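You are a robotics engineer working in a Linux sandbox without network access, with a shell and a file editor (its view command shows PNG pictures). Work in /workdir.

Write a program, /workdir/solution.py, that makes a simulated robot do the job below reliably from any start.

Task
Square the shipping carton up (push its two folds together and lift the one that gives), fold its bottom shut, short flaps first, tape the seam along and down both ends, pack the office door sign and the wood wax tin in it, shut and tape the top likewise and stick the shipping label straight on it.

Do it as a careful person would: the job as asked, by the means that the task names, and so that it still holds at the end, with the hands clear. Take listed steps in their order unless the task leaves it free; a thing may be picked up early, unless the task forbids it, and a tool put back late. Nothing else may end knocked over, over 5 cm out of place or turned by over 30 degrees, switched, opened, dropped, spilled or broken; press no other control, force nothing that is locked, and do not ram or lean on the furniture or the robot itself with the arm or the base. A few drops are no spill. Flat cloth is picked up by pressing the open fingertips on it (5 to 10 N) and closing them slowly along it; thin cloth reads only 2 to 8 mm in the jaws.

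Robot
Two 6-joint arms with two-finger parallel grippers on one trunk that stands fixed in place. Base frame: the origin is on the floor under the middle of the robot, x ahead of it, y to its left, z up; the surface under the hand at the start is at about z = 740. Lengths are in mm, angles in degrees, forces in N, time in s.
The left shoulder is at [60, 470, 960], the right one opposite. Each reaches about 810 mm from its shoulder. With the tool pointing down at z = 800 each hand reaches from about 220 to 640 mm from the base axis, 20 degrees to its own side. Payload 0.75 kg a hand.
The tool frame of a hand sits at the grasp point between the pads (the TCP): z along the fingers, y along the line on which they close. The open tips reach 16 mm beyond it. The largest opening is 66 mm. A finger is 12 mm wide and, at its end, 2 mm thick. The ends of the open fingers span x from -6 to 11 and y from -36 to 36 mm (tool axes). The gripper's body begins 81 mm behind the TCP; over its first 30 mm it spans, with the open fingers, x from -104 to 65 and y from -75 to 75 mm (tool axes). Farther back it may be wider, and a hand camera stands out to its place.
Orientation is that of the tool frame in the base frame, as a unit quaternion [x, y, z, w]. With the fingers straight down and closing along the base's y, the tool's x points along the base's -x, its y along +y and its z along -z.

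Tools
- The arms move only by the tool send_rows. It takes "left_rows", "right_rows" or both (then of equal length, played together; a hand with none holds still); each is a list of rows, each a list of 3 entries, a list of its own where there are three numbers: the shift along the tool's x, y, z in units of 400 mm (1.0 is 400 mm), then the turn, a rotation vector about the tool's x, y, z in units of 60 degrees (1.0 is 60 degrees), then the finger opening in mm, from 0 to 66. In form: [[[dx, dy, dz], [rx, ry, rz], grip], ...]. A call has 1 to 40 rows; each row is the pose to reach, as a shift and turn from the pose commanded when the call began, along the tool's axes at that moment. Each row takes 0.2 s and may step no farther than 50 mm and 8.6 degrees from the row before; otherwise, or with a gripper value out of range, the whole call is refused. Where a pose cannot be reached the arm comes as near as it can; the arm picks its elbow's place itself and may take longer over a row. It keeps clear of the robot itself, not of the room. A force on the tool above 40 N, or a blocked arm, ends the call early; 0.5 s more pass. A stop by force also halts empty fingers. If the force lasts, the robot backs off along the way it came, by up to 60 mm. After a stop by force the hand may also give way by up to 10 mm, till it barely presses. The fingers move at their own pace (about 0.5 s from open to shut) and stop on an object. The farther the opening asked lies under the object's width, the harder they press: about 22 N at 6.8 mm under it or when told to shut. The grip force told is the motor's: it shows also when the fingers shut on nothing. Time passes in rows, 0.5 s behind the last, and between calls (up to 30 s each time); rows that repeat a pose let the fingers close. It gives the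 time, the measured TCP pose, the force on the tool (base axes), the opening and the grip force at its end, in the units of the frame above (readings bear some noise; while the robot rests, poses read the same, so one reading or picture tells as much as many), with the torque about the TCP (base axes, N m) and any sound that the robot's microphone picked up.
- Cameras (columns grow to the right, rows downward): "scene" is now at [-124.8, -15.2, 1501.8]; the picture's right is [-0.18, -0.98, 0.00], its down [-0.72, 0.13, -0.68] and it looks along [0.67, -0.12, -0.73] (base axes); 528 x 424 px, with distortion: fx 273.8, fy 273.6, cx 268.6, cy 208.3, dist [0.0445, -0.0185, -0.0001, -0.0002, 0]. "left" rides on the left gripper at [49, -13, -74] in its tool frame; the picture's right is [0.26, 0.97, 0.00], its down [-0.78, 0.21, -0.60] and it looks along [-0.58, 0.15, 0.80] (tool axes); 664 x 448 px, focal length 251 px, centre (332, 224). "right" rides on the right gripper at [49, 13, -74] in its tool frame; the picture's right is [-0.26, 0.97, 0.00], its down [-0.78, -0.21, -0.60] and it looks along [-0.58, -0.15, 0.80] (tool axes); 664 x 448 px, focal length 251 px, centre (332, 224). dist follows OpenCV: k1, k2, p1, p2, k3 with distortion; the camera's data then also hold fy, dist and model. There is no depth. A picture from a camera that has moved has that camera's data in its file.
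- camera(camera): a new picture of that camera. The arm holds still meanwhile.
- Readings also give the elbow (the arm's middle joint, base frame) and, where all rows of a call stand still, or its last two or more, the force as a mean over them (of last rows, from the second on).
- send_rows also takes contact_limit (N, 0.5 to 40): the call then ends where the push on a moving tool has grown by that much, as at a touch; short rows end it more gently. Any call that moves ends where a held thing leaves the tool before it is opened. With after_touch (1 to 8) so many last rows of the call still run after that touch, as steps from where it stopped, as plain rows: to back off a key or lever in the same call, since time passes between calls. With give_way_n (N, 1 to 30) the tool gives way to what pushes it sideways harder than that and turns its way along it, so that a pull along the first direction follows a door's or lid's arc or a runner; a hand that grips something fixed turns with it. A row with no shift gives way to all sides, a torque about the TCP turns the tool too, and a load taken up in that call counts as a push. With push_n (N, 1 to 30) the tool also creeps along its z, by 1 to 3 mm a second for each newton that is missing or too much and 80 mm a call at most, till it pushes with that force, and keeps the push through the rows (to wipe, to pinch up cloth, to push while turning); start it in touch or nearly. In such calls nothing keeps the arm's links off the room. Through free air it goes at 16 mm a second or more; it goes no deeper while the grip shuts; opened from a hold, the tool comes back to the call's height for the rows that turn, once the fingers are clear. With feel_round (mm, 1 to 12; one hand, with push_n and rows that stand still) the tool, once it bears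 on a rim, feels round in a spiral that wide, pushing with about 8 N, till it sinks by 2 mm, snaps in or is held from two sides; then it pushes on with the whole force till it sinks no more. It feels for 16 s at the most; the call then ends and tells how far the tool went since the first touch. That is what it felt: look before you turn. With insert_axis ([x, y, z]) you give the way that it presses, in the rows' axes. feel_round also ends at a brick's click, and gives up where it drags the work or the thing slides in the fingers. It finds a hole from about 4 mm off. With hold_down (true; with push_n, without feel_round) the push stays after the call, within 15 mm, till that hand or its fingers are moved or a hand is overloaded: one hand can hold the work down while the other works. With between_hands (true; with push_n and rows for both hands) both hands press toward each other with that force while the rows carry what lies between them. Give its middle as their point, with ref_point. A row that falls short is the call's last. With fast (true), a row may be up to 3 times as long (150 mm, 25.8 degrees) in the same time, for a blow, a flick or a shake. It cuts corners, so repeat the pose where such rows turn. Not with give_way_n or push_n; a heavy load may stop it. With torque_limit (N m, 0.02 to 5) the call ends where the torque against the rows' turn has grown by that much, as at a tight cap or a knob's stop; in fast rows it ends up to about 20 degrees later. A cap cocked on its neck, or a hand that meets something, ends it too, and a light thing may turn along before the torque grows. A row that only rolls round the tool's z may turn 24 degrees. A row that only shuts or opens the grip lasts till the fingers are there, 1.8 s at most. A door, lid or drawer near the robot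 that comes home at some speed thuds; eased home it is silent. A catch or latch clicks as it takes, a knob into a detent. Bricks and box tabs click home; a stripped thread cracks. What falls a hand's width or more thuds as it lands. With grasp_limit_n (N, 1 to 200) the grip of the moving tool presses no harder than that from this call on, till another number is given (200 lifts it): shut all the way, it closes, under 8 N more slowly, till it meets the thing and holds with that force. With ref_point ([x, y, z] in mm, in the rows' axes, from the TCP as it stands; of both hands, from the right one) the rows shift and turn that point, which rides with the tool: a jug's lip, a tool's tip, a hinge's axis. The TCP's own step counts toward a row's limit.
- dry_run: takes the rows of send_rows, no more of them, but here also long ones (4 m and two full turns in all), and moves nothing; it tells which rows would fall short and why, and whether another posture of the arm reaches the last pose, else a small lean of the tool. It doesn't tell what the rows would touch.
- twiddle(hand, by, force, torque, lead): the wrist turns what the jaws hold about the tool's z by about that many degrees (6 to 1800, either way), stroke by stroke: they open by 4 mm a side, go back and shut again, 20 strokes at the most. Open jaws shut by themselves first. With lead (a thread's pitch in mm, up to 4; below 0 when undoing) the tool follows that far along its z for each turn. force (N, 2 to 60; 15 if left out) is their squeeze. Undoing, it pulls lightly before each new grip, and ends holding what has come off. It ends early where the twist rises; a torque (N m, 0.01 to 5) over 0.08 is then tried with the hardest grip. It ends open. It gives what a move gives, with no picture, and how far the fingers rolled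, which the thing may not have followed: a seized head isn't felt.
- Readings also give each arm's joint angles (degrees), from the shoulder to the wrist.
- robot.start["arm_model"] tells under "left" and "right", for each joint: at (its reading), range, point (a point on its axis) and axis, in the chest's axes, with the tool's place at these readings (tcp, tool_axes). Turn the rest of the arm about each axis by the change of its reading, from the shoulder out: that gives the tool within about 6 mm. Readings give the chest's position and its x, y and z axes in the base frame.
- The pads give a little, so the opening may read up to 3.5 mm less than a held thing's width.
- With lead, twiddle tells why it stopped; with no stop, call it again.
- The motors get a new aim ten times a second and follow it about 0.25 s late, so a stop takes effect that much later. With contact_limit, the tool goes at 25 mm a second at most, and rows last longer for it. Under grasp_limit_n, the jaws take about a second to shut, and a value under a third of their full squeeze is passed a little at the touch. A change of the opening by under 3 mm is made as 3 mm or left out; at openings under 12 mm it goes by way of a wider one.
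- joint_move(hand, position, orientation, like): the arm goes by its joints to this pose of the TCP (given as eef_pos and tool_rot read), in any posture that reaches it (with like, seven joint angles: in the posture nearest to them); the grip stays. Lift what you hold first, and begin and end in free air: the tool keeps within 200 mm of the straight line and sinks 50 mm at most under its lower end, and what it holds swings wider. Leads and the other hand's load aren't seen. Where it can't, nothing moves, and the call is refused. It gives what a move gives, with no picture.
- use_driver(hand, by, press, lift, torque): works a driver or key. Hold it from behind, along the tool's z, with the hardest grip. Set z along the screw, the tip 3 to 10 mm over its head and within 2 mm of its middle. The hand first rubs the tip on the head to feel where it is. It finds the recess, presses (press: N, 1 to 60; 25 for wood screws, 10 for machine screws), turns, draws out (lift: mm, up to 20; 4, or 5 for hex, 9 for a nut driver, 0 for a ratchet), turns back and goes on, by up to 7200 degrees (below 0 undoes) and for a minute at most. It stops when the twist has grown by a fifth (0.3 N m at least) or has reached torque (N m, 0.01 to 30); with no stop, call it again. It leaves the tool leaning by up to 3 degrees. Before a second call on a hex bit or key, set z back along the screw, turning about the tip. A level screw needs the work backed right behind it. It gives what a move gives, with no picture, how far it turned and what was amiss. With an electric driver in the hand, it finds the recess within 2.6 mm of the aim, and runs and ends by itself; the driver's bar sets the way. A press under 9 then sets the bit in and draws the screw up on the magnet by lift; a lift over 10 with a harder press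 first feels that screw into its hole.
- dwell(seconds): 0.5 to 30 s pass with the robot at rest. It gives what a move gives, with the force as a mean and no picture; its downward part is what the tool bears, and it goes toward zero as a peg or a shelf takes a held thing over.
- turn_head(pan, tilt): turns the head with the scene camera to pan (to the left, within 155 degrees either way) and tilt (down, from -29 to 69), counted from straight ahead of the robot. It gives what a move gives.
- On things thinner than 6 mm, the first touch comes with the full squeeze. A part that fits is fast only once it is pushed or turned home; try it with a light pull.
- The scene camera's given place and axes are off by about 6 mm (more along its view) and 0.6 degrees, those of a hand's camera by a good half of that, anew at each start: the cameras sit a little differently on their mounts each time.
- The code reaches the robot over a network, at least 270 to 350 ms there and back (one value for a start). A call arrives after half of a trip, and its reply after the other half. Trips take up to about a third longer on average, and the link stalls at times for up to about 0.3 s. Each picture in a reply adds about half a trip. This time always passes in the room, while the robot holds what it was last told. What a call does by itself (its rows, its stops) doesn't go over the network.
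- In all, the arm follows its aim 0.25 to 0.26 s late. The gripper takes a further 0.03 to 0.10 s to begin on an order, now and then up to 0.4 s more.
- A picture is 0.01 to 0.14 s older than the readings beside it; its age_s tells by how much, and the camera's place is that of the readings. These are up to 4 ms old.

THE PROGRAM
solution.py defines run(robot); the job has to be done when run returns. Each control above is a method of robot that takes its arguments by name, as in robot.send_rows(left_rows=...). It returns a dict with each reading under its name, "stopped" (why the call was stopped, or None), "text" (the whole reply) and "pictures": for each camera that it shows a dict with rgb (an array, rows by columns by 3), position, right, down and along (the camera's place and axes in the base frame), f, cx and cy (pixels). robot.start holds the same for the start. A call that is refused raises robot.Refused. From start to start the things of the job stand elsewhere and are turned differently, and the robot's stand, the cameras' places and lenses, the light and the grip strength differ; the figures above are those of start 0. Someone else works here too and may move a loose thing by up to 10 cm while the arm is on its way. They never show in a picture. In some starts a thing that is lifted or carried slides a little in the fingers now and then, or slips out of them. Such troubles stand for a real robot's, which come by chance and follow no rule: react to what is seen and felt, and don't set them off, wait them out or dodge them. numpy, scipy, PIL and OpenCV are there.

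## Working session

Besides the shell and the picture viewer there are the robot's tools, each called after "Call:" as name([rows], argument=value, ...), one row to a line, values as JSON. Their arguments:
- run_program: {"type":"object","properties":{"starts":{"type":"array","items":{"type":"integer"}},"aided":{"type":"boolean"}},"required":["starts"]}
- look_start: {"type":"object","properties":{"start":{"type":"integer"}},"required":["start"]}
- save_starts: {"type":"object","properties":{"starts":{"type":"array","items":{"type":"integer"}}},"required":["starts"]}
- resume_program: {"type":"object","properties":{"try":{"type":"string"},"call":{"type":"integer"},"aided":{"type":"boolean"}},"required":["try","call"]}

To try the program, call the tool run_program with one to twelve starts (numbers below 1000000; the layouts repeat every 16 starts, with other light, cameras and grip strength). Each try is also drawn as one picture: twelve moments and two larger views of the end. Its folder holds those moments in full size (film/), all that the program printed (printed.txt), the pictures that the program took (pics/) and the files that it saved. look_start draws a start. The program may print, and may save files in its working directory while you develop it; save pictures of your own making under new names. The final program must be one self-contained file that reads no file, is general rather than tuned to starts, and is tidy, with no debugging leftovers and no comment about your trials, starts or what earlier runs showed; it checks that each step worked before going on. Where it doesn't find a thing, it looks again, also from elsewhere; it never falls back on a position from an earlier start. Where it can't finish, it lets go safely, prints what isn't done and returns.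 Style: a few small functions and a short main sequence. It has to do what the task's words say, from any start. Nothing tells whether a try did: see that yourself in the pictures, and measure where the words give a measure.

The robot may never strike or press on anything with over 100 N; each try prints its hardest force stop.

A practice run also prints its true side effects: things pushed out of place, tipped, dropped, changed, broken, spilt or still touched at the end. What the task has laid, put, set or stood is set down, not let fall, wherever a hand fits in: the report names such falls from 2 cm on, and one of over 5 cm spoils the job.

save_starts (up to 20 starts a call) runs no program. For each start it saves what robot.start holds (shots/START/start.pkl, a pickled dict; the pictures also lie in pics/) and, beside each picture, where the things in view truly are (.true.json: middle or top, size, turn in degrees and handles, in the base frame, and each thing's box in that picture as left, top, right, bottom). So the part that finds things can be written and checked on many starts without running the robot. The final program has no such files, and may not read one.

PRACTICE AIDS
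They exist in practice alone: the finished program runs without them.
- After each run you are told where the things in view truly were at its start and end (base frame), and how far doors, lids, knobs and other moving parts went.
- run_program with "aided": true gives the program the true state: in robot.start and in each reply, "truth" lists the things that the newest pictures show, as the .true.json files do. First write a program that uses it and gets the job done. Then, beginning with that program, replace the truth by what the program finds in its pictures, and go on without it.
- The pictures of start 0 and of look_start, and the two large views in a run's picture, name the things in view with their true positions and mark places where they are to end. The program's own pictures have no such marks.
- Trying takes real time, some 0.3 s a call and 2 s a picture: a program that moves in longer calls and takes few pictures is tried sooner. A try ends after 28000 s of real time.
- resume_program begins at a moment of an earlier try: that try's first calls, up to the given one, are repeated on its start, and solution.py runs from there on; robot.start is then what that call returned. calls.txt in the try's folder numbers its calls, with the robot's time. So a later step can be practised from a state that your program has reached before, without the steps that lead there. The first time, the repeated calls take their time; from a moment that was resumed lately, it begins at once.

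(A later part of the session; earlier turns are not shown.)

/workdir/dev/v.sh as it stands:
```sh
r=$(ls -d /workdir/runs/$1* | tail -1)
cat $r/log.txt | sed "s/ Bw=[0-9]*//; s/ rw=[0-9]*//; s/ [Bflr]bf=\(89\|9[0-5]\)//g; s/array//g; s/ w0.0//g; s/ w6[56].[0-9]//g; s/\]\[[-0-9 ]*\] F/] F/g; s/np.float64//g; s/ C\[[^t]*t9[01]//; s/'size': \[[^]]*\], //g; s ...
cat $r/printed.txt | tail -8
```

View /tmp/m.png

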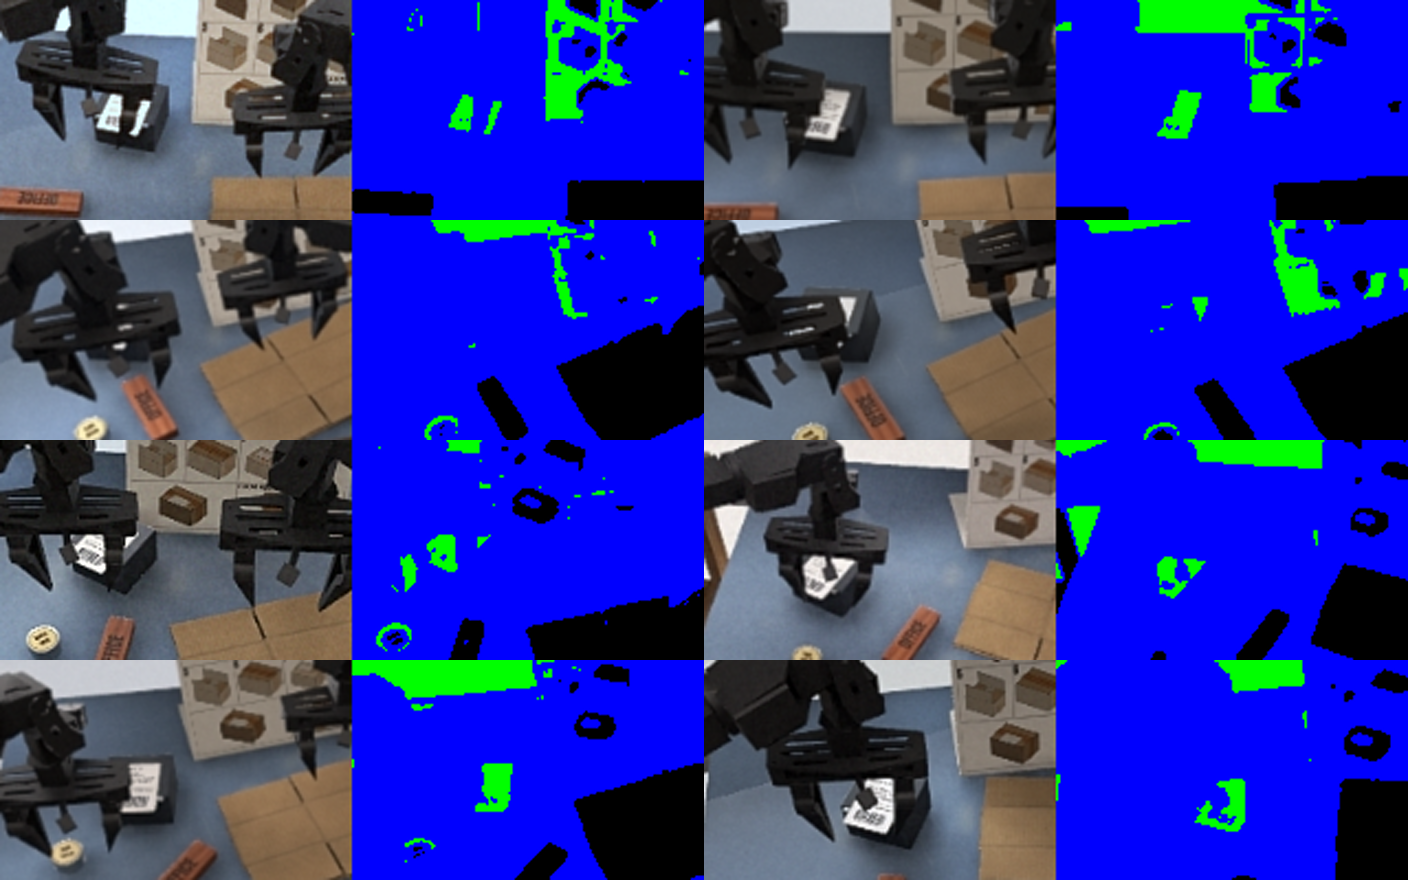

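```bash
cd /workdir; ls runs | head -40 | tr '\n' ' '; echo; for r in 041_start1 041_start12 041_start9; do echo == $r; cat runs/$r/log.txt | sed 's/  */ /g; s/\[ /[/g' | cut -c1-190 | head -60; done
```

```text
002_start12 003_start12 004_start12 005_start1 006_start1 007_start11 008_start11 009_start11 010_start11 011_start12 011_start8 011_start9 012_start9 013_start25 013_start9 014_start8 015_start8 016_start11 017_start11 018_start11 019_start11 020_start11 021_start9 022_start9 023_start9 024_start9 025_start9 026_start9 027_start9 028_start9 029_start9 030_start9 031_start9 032_start9 033_start9 034_start9 035_start9 036_start9 037_start9 038_start9 
== 041_start1
#1 4s L[363 496 924] e[-1 -4 -2][-1 0 0] F[3 -2 -2] w66.0 R[305 -434 956] e[0 4 1][1 0 0] F[1 2 1] w66.0 
#3 10s L[277 248 1022] e[0 3 -4][1 0 0] F[1 1 -1] w66.0 R[448 -409 991] e[-6 2 -4][1 1 0] F[-4 -1 -1] w66.0 
#4 12s L[265 235 1030] e[0 2 -5][1 0 0] F[0 0 -1] w66.0 R[502 -411 994] e[-6 2 -4][1 1 0] F[-3 0 -1] w66.0 
#6 15s L[244 234 1032] e[2 0 -1][0 0 0] F[2 -2 2] w66.0 R[491 -398 1002] e[1 -1 -5][1 1 -1] F[4 1 0] w66.0 
#8 24s L[267 372 1040] e[0 0 1][-1 0 1] F[2 -1 1] w66.0 R[485 -297 1006] e[-1 -2 0][1 1 0] F[-5 -3 -2] w66.0 
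#9 25s L[268 379 1046] e[0 0 1][-1 -1 1] F[1 0 1] w66.0 R[485 -297 1006] e[-1 -2 0][1 1 0] F[-4 -3 -1] w66.0 
#11 31s L[465 154 1048] e[-1 0 -1][0 0 0] F[-2 0 0] w66.0 R[421 -200 971] e[0 -1 0][0 1 0] F[-3 -5 0] w66.0 
#13 34s L[483 162 1063] e[-2 1 -1][0 1 0] F[-5 2 -2] w66.0 R[431 -216 963] e[0 2 -2][0 0 0] F[2 3 1] w66.0 
#15 39s L[389 455 1028] e[1 -2 -2][-1 1 0] F[3 0 1] w66.0 R[239 -209 951] e[4 0 0][0 0 0] F[2 3 0] w66.0 
#17 45s L[422 324 918] e[2 -1 4][-1 0 0] F[0 0 2] w66.0 R[363 -434 951] e[1 2 -3][1 1 0] F[4 0 1] w66.0 
#19 48s L[406 320 899] e[1 0 -1][0 0 0] F[3 -1 0] w66.0 R[349 -411 964] e[2 1 -2][1 0 0] F[3 0 -1] w66.0 
#21 55s L[322 328 904] e[0 1 1][-1 0 0] F[-4 1 0] w66.0 R[317 -425 903] e[1 2 -2][1 0 0] F[2 0 0] w66.0 
#23 61s L[243 217 1000] e[2 0 -1][0 0 0] F[2 -2 0] w66.0 R[222 -502 993] e[-2 3 -5][1 0 0] F[0 1 -1] w66.0 
#25 64s L[225 217 983] e[2 -1 0][0 0 0] F[2 -3 0] w66.0 R[244 -491 1002] e[-3 0 -4][1 0 0] F[-2 1 -2] w66.0 
#27 74s L[239 271 917] e[1 0 0][0 0 1] F[2 -3 -1] w66.0 R[290 -172 1032] e[-3 -4 -1][0 0 0] F[-2 -4 -1] w66.0 
#29 83s L[338 394 927] e[1 -3 -1][-1 0 0] F[2 -1 0] w66.0 R[269 -292 984] e[0 0 1][0 0 0] F[2 1 1] w66.0 
#31 87s L[321 389 920] e[2 -2 0][-1 0 0] F[2 1 0] w66.0 R[276 -284 965] e[0 2 5][1 0 0] F[0 0 2] w66.0 
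#33 93s L[287 346 961] e[-3 1 -2][-1 0 0] F[-2 2 -2] w66.0 R[494 -299 1047] e[-3 3 -2][1 0 0] F[-5 -3 -2] w66.0 
#34 96s L[286 347 998] e[-2 2 -2][-1 0 0] F[-1 2 -2] w66.0 R[508 -307 1049] e[-1 2 -2][1 0 0] F[-4 -2 -2] w66.0 
#36 102s L[234 173 947] e[2 3 1][1 -1 1] F[-3 2 0] w66.0 R[288 -355 1045] e[1 -1 0][0 0 0] F[1 1 1] w66.0 
#37 104s L[222 153 939] e[1 3 1][0 -1 0] F[-3 3 0] w66.0 R[288 -355 1045] e[1 -1 0][0 0 0] F[2 2 2] w66.0 
#39 107s L[208 140 939] e[2 2 1][0 0 0] F[0 0 0] w66.0 R[270 -355 1039] e[0 0 0][1 0 0] F[2 1 1] w66.0 
#41 113s L[240 263 968] e[1 -1 0][0 0 0] F[3 -2 0] w66.0 R[265 -270 1001] e[0 -2 4][1 -1 -1] F[1 -1 1] w66.0 
#42 115s L[251 301 979] e[0 -1 0][0 0 0] F[2 -2 2] w66.0 R[265 -270 1001] e[-1 -2 3][1 -1 -1] F[1 0 1] w66.0 
#44 122s L[259 310 973] e[0 -1 1][0 0 0] F[2 -2 1] w66.0 R[331 -355 967] e[-1 2 4][1 -1 1] F[0 -1 2] w66.0 
#45 125s L[263 315 970] e[0 -1 1][0 0 0] F[1 -2 1] w66.0 R[351 -378 970] e[-2 2 1][1 0 1] F[-1 1 -1] w66.0 
#47 128s L[269 308 978] e[-2 3 -2][0 0 0] F[0 0 -1] w66.0 R[332 -391 991] e[0 3 -2][1 0 1] F[2 0 -1] w66.0 
#49 134s L[415 301 976] e[-3 0 1][0 0 0] F[-3 2 0] w66.0 R[281 -285 996] e[-2 -2 0][1 0 0] F[-1 -3 0] w66.0 
#51 142s L[350 439 1011] e[-1 -3 -5][0 1 0] F[0 -1 -2] w66.0 R[234 -282 924] e[1 1 0][0 0 1] F[3 2 0] w66.0 
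#53 145s L[336 458 997] e[1 -5 -2][-1 0 0] F[4 -1 1] w66.0 R[222 -264 913] e[-1 -3 0][0 0 0] F[-2 -1 0] w66.0 
#55 151s L[417 414 1038] e[-3 0 -1][0 0 -1] F[-3 0 -2] w66.0 R[481 -482 1058] e[-4 1 -4][1 0 0] F[-4 -2 -2] w66.0 
#56 152s L[424 411 1042] e[-4 -1 -3][0 0 -1] F[-1 0 0] w66.0 R[481 -482 1059] e[-4 1 -4][1 0 0] F[-4 -1 -1] w66.0 
#58 159s L[487 293 953] e[2 -1 5][-1 0 0] F[1 0 2] w66.0 R[210 -192 955] e[4 2 -1][0 0 -1] F[1 2 -1] w66.0 
== 041_start12
#1 3s L[365 497 923] e[1 -4 -3][-1 0 0] F[4 -2 1] w65.9 R[304 -436 956] e[-1 2 1][0 0 0] F[2 0 1] w65.9 
#3 10s L[277 249 1020] e[0 4 -6][1 0 0] F[0 1 -2] w65.9 R[449 -408 993] e[-4 2 -2][0 0 0] F[-3 1 0] w65.9 
#4 12s L[266 235 1029] e[1 3 -6][1 0 0] F[0 0 -2] w65.9 R[504 -411 995] e[-4 1 -3][1 0 0] F[-2 -1 0] w65.9 
#6 15s L[246 234 1034] e[4 0 0][0 0 0] F[2 -2 2] w65.9 R[490 -397 1002] e[0 0 -5][0 0 0] F[5 1 0] w65.9 
#8 23s L[268 372 1040] e[1 0 2][-1 0 1] F[0 -1 1] w65.9 R[486 -298 1006] e[-1 -3 0][0 0 0] F[-4 -2 -1] w65.9 
#9 24s L[269 380 1045] e[0 0 0][-1 0 1] F[1 -2 0] w65.9 R[486 -298 1006] e[-1 -3 0][0 0 0] F[-2 -3 -1] w65.9 
#11 31s L[462 152 1051] e[-4 -2 3][0 1 0] F[-2 2 0] w65.9 R[423 -201 972] e[2 -1 1][0 0 0] F[-3 -5 -1] w65.9 
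#13 34s L[480 160 1065] e[-4 -1 0][0 0 0] F[-5 2 -2] w65.9 R[431 -214 962] e[-1 4 -3][0 0 0] F[2 1 0] w65.9 
#15 39s L[390 455 1025] e[2 -2 -6][-1 1 0] F[5 0 0] w65.9 R[239 -207 948] e[4 2 -3][-1 -1 0] F[1 3 0] w65.9 
#17 44s L[422 324 918] e[2 -1 4][-1 0 1] F[1 0 1] w65.9 R[362 -432 952] e[1 4 -1][1 0 0] F[4 0 0] w65.9 
#19 48s L[407 319 901] e[2 -1 1][-1 0 0] F[2 0 0] w65.9 R[350 -411 964] e[2 0 -2][0 0 0] F[3 -1 -1] w65.9 
#21 54s L[322 327 903] e[0 1 0][-1 0 0] F[-2 2 0] w65.9 R[318 -427 904] e[1 -1 0][1 0 -1] F[2 0 0] w65.9 
#23 60s L[245 218 1002] e[4 2 0][0 0 0] F[3 -2 0] w65.9 R[222 -503 993] e[-2 3 -5][1 0 0] F[0 1 -1] w65.9 
#25 63s L[226 218 984] e[3 1 1][0 0 0] F[3 -2 0] w65.9 R[242 -492 1003] e[-5 -2 -3][1 0 0] F[-2 0 -1] w65.9 
#27 74s L[239 271 917] e[1 0 0][0 0 1] F[2 -2 -1] w65.9 R[291 -174 1032] e[-2 -6 -2][0 0 0] F[-2 -3 0] w65.9 
#29 82s L[338 394 927] e[0 -3 -1][-1 0 0] F[3 0 0] w65.9 R[269 -293 985] e[0 -1 2][0 0 0] F[2 1 1] w65.9 
#31 85s L[322 390 920] e[3 -1 0][-1 0 0] F[3 0 0] w65.9 R[275 -284 963] e[-1 2 3][0 -1 0] F[0 0 1] w65.9 
#33 92s L[287 345 960] e[-3 0 -3][-1 0 0] F[-2 1 -1] w65.9 R[493 -299 1049] e[-4 2 0][0 0 0] F[-2 -2 -2] w65.9 
#34 95s L[286 346 998] e[-3 1 -2][-1 0 0] F[-2 2 -1] w65.9 R[506 -305 1051] e[-3 3 0][0 0 0] F[-4 -2 -2] w65.9 
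#36 101s L[233 173 947] e[1 4 1][0 0 1] F[-3 3 0] w65.9 R[288 -355 1044] e[1 0 -1][0 -1 -1] F[2 1 1] w65.9 
#37 102s L[221 153 939] e[0 2 1][0 0 1] F[-2 3 0] w65.9 R[288 -355 1043] e[1 0 -2][0 -1 -1] F[2 2 1] w65.9 
#39 105s L[206 139 939] e[0 2 1][0 0 0] F[-1 2 0] w65.9 R[272 -355 1037] e[1 0 -2][0 -1 0] F[1 1 1] w65.9 
#41 112s L[240 263 968] e[1 -2 0][0 0 0] F[2 -2 1] w65.9 R[266 -271 1001] e[1 -3 4][0 -1 -1] F[0 -1 0] w65.9 
#42 114s L[252 301 980] e[0 -2 1][0 0 0] F[2 -2 1] w65.9 R[266 -271 1001] e[1 -3 3][0 -1 -1] F[0 -1 1] w65.9 
#44 121s L[258 308 973] e[-1 -3 1][-1 0 0] F[1 -2 0] w65.9 R[330 -354 965] e[-2 2 2][0 -1 1] F[0 1 0] w65.9 
#45 124s L[263 314 971] e[0 -2 1][0 0 0] F[2 -3 0] w65.9 R[352 -377 974] e[-1 2 4][0 -1 1] F[0 0 0] w65.9 
#47 127s L[269 308 978] e[-2 3 -2][0 0 0] F[-1 2 -2] w65.9 R[331 -391 992] e[-1 3 -1][1 0 1] F[1 0 -1] w65.9 
#49 132s L[415 300 974] e[-3 -1 -1][-1 0 -1] F[-3 2 -1] w65.9 R[281 -284 995] e[-2 -2 -1][0 0 0] F[-1 -2 -1] w65.9 
#51 140s L[352 438 1009] e[0 -4 -7][0 1 0] F[0 0 -1] w65.9 R[234 -282 926] e[1 1 1][0 -1 1] F[2 1 0] w65.9 
#53 143s L[337 458 994] e[2 -5 -4][-1 1 0] F[4 0 -1] w65.9 R[224 -261 912] e[2 -1 -1][0 -1 0] F[-1 -2 -1] w65.9 
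#55 149s L[417 412 1037] e[-3 -2 -2][-1 1 -1] F[-3 -1 -2] w65.9 R[484 -482 1062] e[0 2 -1][1 0 0] F[-4 0 -1] w65.9 
#56 150s L[423 411 1041] e[-4 -1 -4][-1 1 -1] F[-2 0 -2] w65.9 R[484 -482 1062] e[0 2 -1][1 0 0] F[-3 -1 -2] w65.9 
#58 157s L[486 293 950] e[1 0 3][-1 0 0] F[2 0 2] w65.9 R[209 -196 955] e[3 -2 -1][-1 -1 -1] F[1 3 0] w65.9 
== 041_start9
#1 3s L[365 497 924] e[1 -4 -2][-1 0 0] F[3 -1 -1] w66.1 R[306 -434 954] e[0 3 -1][1 0 0] F[2 1 1] w66.1 
#3 10s L[278 249 1021] e[1 4 -5][1 0 0] F[0 0 -2] w66.1 R[449 -409 991] e[-5 2 -3][1 1 0] F[-3 0 0] w66.1 
#4 12s L[265 235 1031] e[0 2 -4][1 1 0] F[1 0 -1] w66.1 R[503 -410 994] e[-5 2 -4][1 1 0] F[-4 0 -1] w66.1 
#6 15s L[245 234 1033] e[3 1 0][0 0 0] F[2 -1 1] w66.1 R[490 -398 1000] e[0 -2 -6][1 1 0] F[4 1 0] w66.1 
#8 23s L[267 372 1040] e[0 0 1][-1 0 1] F[1 0 1] w66.1 R[485 -296 1006] e[-1 -2 0][1 1 0] F[-4 -4 -1] w66.1 
#9 24s L[269 379 1046] e[1 0 1][-2 -1 1] F[0 0 2] w66.1 R[485 -296 1006] e[-1 -2 0][1 1 0] F[-3 -3 -1] w66.1 
#11 31s L[464 155 1048] e[-3 1 -1][0 1 0] F[-5 3 -2] w66.1 R[422 -201 974] e[1 -2 2][0 0 0] F[-1 -3 0] w66.1 
#13 34s L[482 161 1063] e[-2 0 -1][0 1 0] F[-5 2 -1] w66.1 R[430 -215 966] e[-1 3 1][1 0 0] F[2 1 0] w66.1 
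#15 38s L[389 455 1028] e[1 -2 -2][-1 0 0] F[4 0 2] w66.1 R[237 -209 951] e[2 0 -1][0 0 0] F[2 2 0] w66.1 
#17 44s L[423 325 918] e[3 -1 4][-1 0 1] F[0 0 2] w66.1 R[361 -434 950] e[-1 2 -3][1 1 0] F[4 0 1] w66.1 
#19 48s L[408 319 900] e[3 0 0][-1 0 0] F[2 -1 0] w66.1 R[348 -412 964] e[1 0 -3][1 0 0] F[3 0 0] w66.1 
#21 54s L[322 328 904] e[0 1 1][-1 0 0] F[-4 2 0] w66.1 R[316 -425 904] e[0 2 -1][1 0 -1] F[2 0 -1] w66.1 
#23 60s L[245 217 1000] e[4 0 -1][0 0 0] F[3 -2 1] w66.1 R[222 -503 992] e[-2 3 -5][1 0 0] F[0 1 -2] w66.1 
#25 63s L[227 217 983] e[4 0 0][0 0 0] F[3 -2 0] w66.1 R[243 -490 1002] e[-3 1 -3][1 0 0] F[-2 1 -2] w66.1 
#27 74s L[240 270 917] e[2 0 0][0 0 0] F[2 -1 -2] w66.1 R[290 -171 1033] e[-2 -3 0][0 0 0] F[-2 -2 -2] w66.1 
#29 82s L[338 394 928] e[0 -4 0][-1 0 0] F[3 -1 1] w66.1 R[270 -292 984] e[0 0 0][0 0 0] F[0 2 0] w66.1 
#31 86s L[320 391 921] e[1 -1 1][-1 0 0] F[3 1 0] w66.1 R[275 -285 963] e[-1 1 3][1 0 0] F[-1 0 1] w66.1 
#33 92s L[289 346 961] e[-1 1 -2][-1 0 0] F[-3 2 -1] w66.1 R[493 -300 1048] e[-4 2 -1][1 0 0] F[-4 -2 -2] w66.1 
#34 96s L[288 347 998] e[-1 2 -2][-1 0 0] F[-1 2 -1] w66.1 R[506 -306 1050] e[-3 2 0][1 0 0] F[-5 -3 -1] w66.1 
#36 101s L[234 173 948] e[1 3 1][0 -1 1] F[-3 3 -1] w66.1 R[287 -356 1044] e[0 -1 -1][0 0 -1] F[1 1 1] w66.1 
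#37 103s L[223 153 939] e[2 3 1][0 -1 1] F[-2 3 0] w66.1 R[287 -356 1044] e[0 -1 -1][0 0 -1] F[1 1 2] w66.1 
#39 106s L[208 139 939] e[2 1 1][0 0 0] F[-1 2 0] w66.1 R[272 -355 1038] e[1 0 -1][1 0 0] F[2 1 1] w66.1 
#41 112s L[241 263 967] e[2 -1 -1][0 0 0] F[3 -2 2] w66.1 R[265 -268 1000] e[0 0 2][1 0 -1] F[0 0 1] w66.1 
#42 114s L[253 301 979] e[2 -1 0][0 0 0] F[2 -2 0] w66.1 R[265 -268 1000] e[0 -1 2][1 0 -1] F[0 -1 0] w66.1 
#44 121s L[259 308 973] e[0 -3 1][0 0 0] F[1 -2 1] w66.1 R[331 -355 965] e[-1 2 2][1 -1 1] F[0 0 1] w66.1 
#45 124s L[263 314 970] e[0 -2 1][0 0 0] F[1 -3 0] w66.1 R[351 -378 971] e[-1 2 2][1 -1 1] F[0 0 1] w66.1 
#47 127s L[268 307 977] e[-2 2 -3][0 0 0] F[-2 2 -1] w66.1 R[332 -391 992] e[-1 3 -2][1 0 1] F[2 0 -1] w66.1 
#49 133s L[415 300 973] e[-3 -2 -2][0 0 -1] F[-2 1 -1] w66.1 R[281 -285 996] e[-2 -2 0][1 0 0] F[-1 -3 -2] w66.1 
#51 141s L[351 440 1009] e[0 -2 -7][-1 1 0] F[-1 0 -2] w66.1 R[234 -281 925] e[0 2 0][0 0 1] F[2 2 0] w66.1 
#53 144s L[337 459 996] e[2 -4 -3][-1 0 0] F[4 -1 1] w66.1 R[222 -263 912] e[0 -2 -1][0 0 -1] F[-1 -2 -1] w66.1 
#55 150s L[417 412 1037] e[-4 -2 -2][-1 1 -1] F[-4 0 -1] w66.1 R[482 -481 1058] e[-3 2 -4][1 0 0] F[-3 -1 -2] w66.1 
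#56 151s L[424 410 1043] e[-3 -2 -2][-1 1 -1] F[-3 0 -2] w66.1 R[482 -481 1058] e[-2 2 -4][1 0 0] F[-4 -1 -2] w66.1 
#58 158s L[487 294 953] e[2 0 5][-1 0 0] F[0 1 2] w66.1 R[209 -195 954] e[3 -1 -2][0 -1 -1] F[2 2 1] w66.1 
```

```bash
cd /workdir; for r in runs/0[1-6]*; do n=$(grep -c . $r/log.txt 2>/dev/null); lw=$(grep -o 'lw=[-0-9]*' $r/log.txt 2>/dev/null | cut -c4- | uniq | tr '\n' ' ' | cut -c1-110); echo "$(basename $r) $n: $lw"; done | grep -v ': $' | awk 'NF>6' | cut -c1-140
```

```text
017_start11 42: 2 10 24 69 116 86 98 107 114 117 116 54 
018_start11 15: 84 38 39 43 42 32 23 13 19 
019_start11 18: 82 77 66 70 29 24 16 7 8 
020_start11 16: 91 92 93 104 114 124 133 135 74 
022_start9 89: 2 9 65 90 94 128 135 123 97 84 80 
024_start9 35: 80 81 83 88 90 94 128 129 128 127 
026_start9 27: 80 90 86 68 75 76 46 56 
028_start9 33: 76 75 88 109 118 128 135 87 
029_start9 25: 87 86 87 88 90 
030_start9 24: 90 89 87 92 90 92 
033_start9 30: 88 89 92 91 88 91 
054_start9 29: 88 89 90 89 90 
```

```bash
cd /workdir; f(){ cat runs/$1/log.txt | sed 's/  */ /g; s/\[ /[/g; s/\]\[[-0-9 ]*\] F/] F/g; s/ e\[[-0-9 ]*\]//g; s/ w0.0//g; s/ Bw=[0-9]*//; s/ rw=[0-9]*//; s/ [Bflr][bt]f=[-0-9]*//g' | grep -v 'pic \|^ *{' | cut -c1-130; }; f 022_start9 | head -36; echo; f 028_start9 | head -30
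```

```text
#1 3s L[230 399 1010] F[2 -1 1] w66.1 R[230 -417 1011] F[2 1 2] w66.1 C[415, -100, 742] y-73 t0
#3 7s L[334 74 841] F[-2 4 1] w66.1 C[415, -100, 742] y-73 t0 lw=2
#4 8s L[339 69 791] F[1 0 0] w66.1 C[415, -100, 742] y-73 t0 lw=2
#5 9s L[337 72 785] F[-1 0 1] w66.1 C[415, -100, 742] y-73 t0 lw=2
#6 10s L[335 74 782] F[2 -1 0] w66.1 C[415, -100, 742] y-73 t0 lw=2
#7 11s L[334 74 783] F[1 0 0] w66.1 C[415, -100, 742] y-73 t0 lw=2
#9 13s L[334 73 761] F[-1 2 2] w66.1 C[415, -100, 742] y-73 t0 lw=2
#10 15s L[334 73 761] F[0 1 4] w44.5 C[415, -100, 742] y-73 t0 lw=2
#11 17s L[330 78 815] F[0 1 -3] w44.5 C[415, -100, 742] y-73 t0 lw=2
#12 19s L[325 307 825] F[2 -2 -2] w44.5 C[415, -100, 742] y-73 t0 lw=2
#13 20s L[328 305 777] F[1 0 0] w44.5 C[415, -100, 742] y-73 t0 lw=2
#14 21s L[329 309 774] F[0 0 0] w44.5 C[415, -100, 742] y-73 t0 lw=2
#15 22s L[329 311 773] F[1 -1 0] w44.5 C[415, -100, 742] y-73 t0 lw=2
#16 24s L[328 312 773] F[0 -1 -1] w44.5 C[415, -100, 742] y-73 t0 lw=2
#17 25s L[331 311 767] F[-2 1 11] w44.5 C[415, -100, 742] y-73 t0 lw=2
#18 27s L[331 311 767] F[-2 0 1] w66.1 C[415, -100, 742] y-73 t0 lw=2
#19 29s L[325 316 853] F[0 0 -2] w66.1 C[415, -100, 742] y-73 t0 lw=2
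#20 33s L[390 212 840] F[-3 4 -1] w66.1 C[415, -100, 742] y-73 t0 lw=2
#21 34s L[393 209 789] F[0 0 1] w66.1 C[415, -100, 742] y-73 t0 lw=2
#22 35s L[388 205 783] F[0 1 1] w66.1 C[415, -100, 742] y-73 t0 lw=2
#23 36s L[388 206 783] F[-2 3 0] w66.1 C[415, -100, 742] y-73 t0 lw=2
#24 37s L[390 203 785] F[-3 2 1] w66.1 C[415, -100, 742] y-73 t0 lw=2
#26 39s L[391 202 763] F[-2 0 2] w66.1 lw=2
#27 41s L[391 200 762] F[-1 2 2] lw=2
#28 43s L[387 205 820] F[0 0 -3] lw=2
#29 46s L[301 393 828] F[3 -1 -2]
#30 47s L[303 392 777] F[1 0 2]
#31 48s L[301 398 774] F[0 -1 1]
#32 49s L[298 401 773] F[1 0 -1]
#33 50s L[295 402 774] F[-1 0 0]
#34 52s L[297 402 763] F[-2 0 1]
#35 53s L[298 402 762] F[-1 -1 0] w65.7
#36 55s L[293 404 854] F[0 0 -2] w65.7
flat [416. -99.8 740. ] -73.0 -36.656222060930304
goal [330. 10. 740.] -90.0 13.010747628014258
#38 61s R[437 -173 814] F[-3 -3 1] w66.1 lw=2

#88 183s L[348 145 999] F[-3 3 0] w49.8 R[333 -128 1039] F[-3 -3 -1] w49.8 C[417, -15, 866] y137 t90 lw=76
#89 187s L[307 43 1031] F[-2 6 -3] w49.8 R[391 -163 1035] F[-4 -3 -2] w49.8 C[417, -15, 866] y137 t90 lw=76
#90 189s L[308 42 960] F[2 -3 0] w49.8 R[392 -163 970] F[0 0 2] w49.8 C[417, -15, 866] y137 t90 lw=76
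#91 190s L[308 41 960] F[-2 2 0] w49.8 C[417, -15, 866] y137 t90 lw=76
#92 192s L[308 40 962] F[-1 3 -1] w2.7 R[392 -163 968] F[-1 0 3] w2.7 C[421, -21, 867] y136 t90 lw=75
#93 194s L[296 50 968] F[3 -5 0] w2.7 R[394 -169 969] F[3 3 0] w2.7 C[403, -4, 869] y136 t90 lw=88
#94 196s L[283 59 970] F[4 -5 0] w2.7 R[404 -182 971] F[-2 -2 -2] w2.7 C[379, 10, 871] y135 t90 lw=109
#95 197s L[275 61 970] F[2 -4 0] w2.7 R[411 -183 974] F[-2 -1 -1] w2.7 C[367, 15, 873] y136 t90 lw=118
#96 198s L[267 62 970] F[3 -6 0] w2.7 R[418 -184 974] F[-4 -2 -2] w2.7 C[353, 18, 873] y135 t90 lw=128
#97 200s L[257 60 970] F[3 -8 0] w2.7 R[425 -184 973] F[-4 0 -2] w2.7 C[340, 17, 874] y137 t90 lw=135
#98 202s L[248 57 971] F[0 -6 -2] w3.8 R[431 -176 974] F[-4 2 -3] w4.2 C[334, 20, 875] y140 t91 lw=135
#99 203s L[240 53 971] F[2 -10 -1] w5.3 R[435 -170 974] F[-5 3 -2] w5.7 C[327, 21, 875] y144 t91 lw=135
#101 209s L[294 49 974] F[-1 1 4] w2.7 R[393 -169 968] F[2 3 7] w2.7 C[402, -2, 873] y137 t91 lw=87
#102 211s L[294 49 970] F[-1 1 1] w39.5 R[392 -169 967] F[0 1 1] w39.5 C[401, 0, 866] y138 t90 lw=87
#103 212s L[293 50 1036] F[-3 4 -2] w39.5 R[392 -169 1024] F[1 -1 -1] w39.5 C[401, 0, 866] y138 t90 lw=87
```

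```bash
cd /workdir; f(){ cat runs/$1/log.txt | sed 's/  */ /g; s/\[ /[/g; s/\]\[[-0-9 ]*\] F/] F/g; s/ e\[[-0-9 ]*\]//g; s/ w0.0//g; s/ Bw=[0-9]*//; s/ rw=[0-9]*//; s/ [Bflr][bt]f=[-0-9]*//g' | grep -v 'pic \|^ *{' | cut -c1-150; }; f 022_start9 | sed -n 37,75p
```

```text
#39 64s R[442 -169 768] F[0 0 3] w66.1 STOP row 3 (right hand): the force on the tool changed by as much as lw=2
#40 68s R[336 -65 768] F[0 -2 1] w66.1 lw=2
#41 69s R[337 -67 827] F[0 0 -2] w66.1 lw=2
flat [377. -34.2 740. ] -89.0 -30.53252605905574
goal [330. 10. 740.] -90.0 13.010747628014258
#43 72s R[383 -106 815] F[1 1 0] w66.1 lw=2
#44 75s R[385 -104 768] F[0 0 3] w66.1 STOP row 3 (right hand): the force on the tool changed by as much as lw=2
#45 78s R[338 -62 768] F[-2 -4 1] w66.1 lw=2
#46 79s R[339 -62 827] F[0 1 -2] w66.1 lw=2
flat [374. -29.8 740. ] -91.0 -34.38376057149053
goal [330. 10. 740.] -90.0 13.010747628014258
#48 82s R[379 -100 809] F[1 3 -1] w66.1 lw=2
#49 86s R[382 -97 768] F[1 -1 2] w66.1 STOP row 3 (right hand): the force on the tool changed by as much as lw=2
#50 88s R[341 -59 768] F[-2 -4 2] w66.1 lw=2
#51 90s R[345 -57 827] F[0 -1 -3] w66.1 lw=2
#53 94s L[346 116 840] F[-2 2 2] R[349 -312 834] F[4 1 -2] w14.4 lw=2
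#54 96s L[349 112 778] F[0 -1 2] R[351 -312 774] F[-2 0 2] w14.4 lw=2
#55 97s L[349 112 774] F[-2 2 1] R[344 -318 775] F[2 1 -3] w14.4 lw=2
#56 99s L[349 111 747] F[-1 0 2] STOP row 2 (left hand): the force on the tool changed by as much as w lw=2
#57 101s R[343 -319 758] F[0 -1 2] w13.7 STOP row 2 (right hand): the force on the tool changed by as much as lw=2
#58 105s L[363 102 747] F[1 2 2] R[351 -296 758] F[0 -3 5] w13.3 STOP row 13 (right hand): the force on the tool passed its limit at 4 lw=2
#59 108s R[350 -294 781] F[2 2 -4] w13.3 lw=2
#60 111s R[345 -284 817] F[0 -6 -2] w12.2 lw=9
#61 115s L[360 98 746] F[0 3 1] R[346 -212 890] F[-2 -4 -1] w12.9 lw=65
#62 118s R[346 -156 904] F[-3 -4 1] w12.9 lw=90
#63 120s R[347 -146 902] F[-2 -1 12] w14.4 lw=94
#64 127s L[347 287 960] F[0 -1 -3] lw=94
#65 130s R[346 -77 871] F[-4 -4 2] w12.9 lw=128
#66 132s R[348 -28 860] F[0 -1 5] w12.5 STOP row 10 (right hand): the force on the tool passed its limit at 4 lw=135
#67 135s R[343 -62 878] F[1 3 1] w13.3 lw=123
#68 138s R[345 -124 902] F[2 3 -1] w12.9 lw=97
#69 141s R[344 -164 903] F[2 2 -2] w12.9 lw=84
#70 144s R[341 -198 989] F[0 0 -2] w12.9 lw=80
```

```bash
cd /workdir/dev; ls -t *.py | head -30 | tr '\n' ' '; grep -l -i "label" *.py /tmp/*.py; ls -t /tmp/*.py | head -20; ls ../runs/061_start9; sed -n '/^def run/,$p' ../runs/061_start9/solution.py 2>/dev/null | cut -c1-220 | grep -v RESUME
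```

```text
vision.py bench.py motion.py core.py c7.py c6.py c5.py c1.py c3.py c4.py c2.py m2.py job.py vt.py dbg.py fake.py fr5.py fr4.py fr3.py m3.py fr2.py fr.py mk.py off.py m1.py e8.py e7.py e5.py e6.py lay.py bench.py
c1.py
m1.py
vision.py
/tmp/a.py
/tmp/lab.py
/tmp/st.py
/tmp/t1.py
/tmp/lab2.py
/tmp/lab.py
/tmp/u.py
/tmp/tin.py
/tmp/a.py
/tmp/reg2.py
/tmp/t2.py
/tmp/t1.py
/tmp/st.py
/tmp/reg.py
/tmp/t.py
calls.txt
film
film.png
log.txt
p464_scene.png
p466_scene.png
p468_scene.png
p470_scene.png
p471_left.png
p476_scene.png
p478_scene.png
p480_left.png
p482_left.png
p483_scene.png
p485_left.png
p486_scene.png
p488_scene.png
p490_right.png
p491_scene.png
pics
pics.pkl
printed.txt
solution.py
states.pkl
def run(robot):
    b=begin(robot); box=tbox(847,-40); P_(box.o,box.yaw)
    def pic(*n):
        for c in n: b.picture(c)
        P_(T('shipping label'))
    L=Pose(*box(-8,32)[:2],box.yaw,847)
    def at(h,pitch,back=0):
        R=rot(L.v,pitch)@frame(bearing(L.yaw-27),-Z)
        return tip_at(L(57-np.sqrt(100**2-min(h,60)**2)-back,14,h),R)
    b.move(left=(b.left.aim[0]+Z*60,)); b.fly(left=at(110,15)); b.move(left=at(75,15)); b.settle('left'); pic('scene')
    for h,p in ((45,15),(25,20),(5,26)):
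        b.move(left=at(h,p),step=6); pic('scene')
    b.picture('left')
    R=leaning(box,'right',10)
    b.fly(right=tip_at(L(35,0,70),R,0)); b.move(right=tip_at(L(35,0,15),R)); b.settle('right',tolerance=3,tries=1); b.move(right=pushing('right',L(35,0,0),R,-Z*7),step=6); pic('scene')
    b.move(right=pushing('right',L(-5,0,0),R,-Z*7),step=8); pic('scene')
    b.move(left=(None,None,12),hold=1); pic('left')
    b.move(left=(b.left.aim[0]-bearing(L.yaw-27)*30+Z*3,),step=5); pic('left','scene')
    b.move(left=(b.left.aim[0]-bearing(L.yaw-27)*50+Z*60,),step=15); pic('left','scene')
    b.move(right=pushing('right',L(-50,0,0),R,-Z*7),step=8); pic('scene')
    b.move(right=tip_at(L(-50,0,90),R,66)); pic('right','scene')
```

```bash
cd /workdir; sed -n '/^def run/,$p' runs/060_start9/solution.py | cut -c1-220 | grep -v RESUME; grep -v "pic " runs/061_start9/log.txt | sed 's/  */ /g; s/\[ /[/g; s/\]\[[-0-9 ]*\] F/] F/g; s/ Bw=.*//; s/ C\[.*//' | cut -c1-170 | head -30; CX=345 CY=-90 CZ=850 ZM=.3 python3 dev/show.py 061 464,468,470,471,478,482,486,491 4 .55
```

```text
def run(robot):
    b=begin(robot); box=tbox(847,-40); P_(box.o,box.yaw); gun=tpose('red tape gun')
    lay_tape(b,box); return_gun(b,gun); b.fly(left=(*REST['left'],66),right=(*REST['right'],66)); b.picture('scene')
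    look(b,'right',box(270,0,90),box(110,0,-40)); b.move(right=(b.right.aim[0]+Z*100,)); b.fly(right=REST['right'])
    L=Pose(546,127,22,815); d=bearing(L.yaw-30); z=d*cos(20)-Z*sin(20); tip=L(-43,14)
    R=max((frame(z,Z*s) for s in (-1,1)),key=lambda R:min(ease('left',[tip_at(tip,R)]),10)); P_(R,ease('left',[tip_at(tip,R)]))
    b.fly(left=tip_at(tip-d*45+Z*90,R,30)); b.move(left=tip_at(tip-d*40,R)); b.settle('left'); b.picture('left')
    b.move(left=tip_at(tip,R),step=8); b.settle('left',tries=2); b.picture('left'); b.move(left=(None,None,0),hold=3); b.picture('left'); b.picture('scene'); P_(T('shipping label'))
    for back,up in ((0,15),(5,40),(30,90)):
        b.move(left=tip_at(tip-d*back+Z*up,R),step=6); b.picture('left'); b.picture('scene'); P_(T('shipping label'))

[310. 1. 847.] -46.0
#455 1005s L[459 135 957] e[3 5 -14] F[0 0 -2] w0.4 Bbf=90 Btf=53
#456 1009s L[330 214 831] e[-3 1 -9] F[1 -2 -2] w0.4 Bbf=90 Btf=53
#457 1013s L[203 135 840] e[-3 2 -9] F[2 -2 -2] w0.4 Bbf=90 Btf=53
#458 1017s L[271 59 932] e[-3 -1 -12] F[3 -2 -2] w0.4 Bbf=90 Btf=53
#459 1018s L[314 68 948] e[-3 -2 -12] F[2 -3 -2] w0.4 Bbf=90 Btf=53
#460 1020s L[315 69 922] e[-2 -1 -4] F[0 -2 1] w0.4 Bbf=90 Btf=53
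#461 1021s L[316 70 922] e[-1 0 -4] F[0 1 0] w0.4 Bbf=90 Btf=53
#462 1022s L[318 70 922] e[0 0 -4] F[1 -1 -2] w0.4 Bbf=90 Btf=53
#463 1023s L[319 71 924] e[2 1 -2] F[2 -2 -2] w0.4 Bbf=90 Btf=53
{'name': 'shipping label', 'centre': [338.0, 18.0, 911.0], 'size': [76.0, 114.0, 0.0], 'yaw': -141.0, 'tilt': 25, 'foot_top_z': [888.0, 933.0]}
#465 1026s L[312 76 904] e[1 -1 9] F[1 -1 2] w0.4 Bbf=90 Btf=53
{'name': 'shipping label', 'centre': [333.0, 21.0, 900.0], 'size': [76.0, 114.0, 0.0], 'yaw': -141.0, 'tilt': 12, 'foot_top_z': [889.0, 912.0]}
#467 1028s L[308 81 887] e[2 -1 10] F[0 -2 1] w0.4 Bbf=90 Btf=56
{'name': 'shipping label', 'centre': [334.0, 26.0, 895.0], 'size': [76.0, 114.0, 0.0], 'yaw': -140.0, 'tilt': 6, 'foot_top_z': [880.0, 910.0]}
#469 1030s L[304 85 868] e[0 2 10] F[-1 1 4] w0.4 Bbf=90 Btf=72
{'name': 'shipping label', 'centre': [329.0, 30.0, 872.0], 'size': [76.0, 114.0, 0.0], 'yaw': -138.0, 'tilt': 9, 'foot_top_z': [856.0, 888.0]}
#472 1035s R[358 -4 923] e[4 -6 -10] F[-4 -4 -1] w0.0 Btf=72
#473 1036s R[360 -1 874] e[6 -3 -3] F[0 0 3] w0.0 Btf=75
#474 1037s R[359 -1 873] e[6 -3 -5] F[4 2 3] w0.0 Btf=77
#475 1039s R[356 0 861] e[4 2 10] F[1 2 10] w0.0 Btf=90
{'name': 'shipping label', 'centre': [325.0, 30.0, 859.0], 'size': [76.0, 114.0, 0.0], 'yaw': -141.0, 'tilt': 20, 'foot_top_z': [845.0, 874.0]}
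#477 1042s R[353 10 860] e[28 -16 9] F[2 -10 14] w0.0 Btf=90
{'name': 'shipping label', 'centre': [326.0, 31.0, 859.0], 'size': [76.0, 114.0, 0.0], 'yaw': -141.0, 'tilt': 19, 'foot_top_z': [844.0, 873.0]}
#479 1044s L[306 86 864] e[2 2 6] F[-1 1 1] w12.2 Btf=90
{'name': 'shipping label', 'centre': [313.0, 41.0, 859.0], 'size': [76.0, 114.0, 0.0], 'yaw': -139.0, 'tilt': 20, 'foot_top_z': [844.0, 874.0]}
#481 1046s L[295 113 862] e[0 1 1] F[2 -3 -2] w12.2 Btf=90
{'name': 'shipping label', 'centre': [312.0, 42.0, 852.0], 'size': [76.0, 114.0, 0.0], 'yaw': -139.0, 'tilt': 9, 'foot_top_z': [844.0, 861.0]}
#484 1049s L[283 160 926] e[2 -1 5] F[2 -2 -2] w12.2 Btf=90
{'name': 'shipping label', 'centre': [312.0, 43.0, 848.0], 'size': [76.0, 114.0, 0.0], 'yaw': -139.0, 'tilt': 7, 'foot_top_z': [844.0, 851.0]}
/workdir/runs/061_start9 8
```

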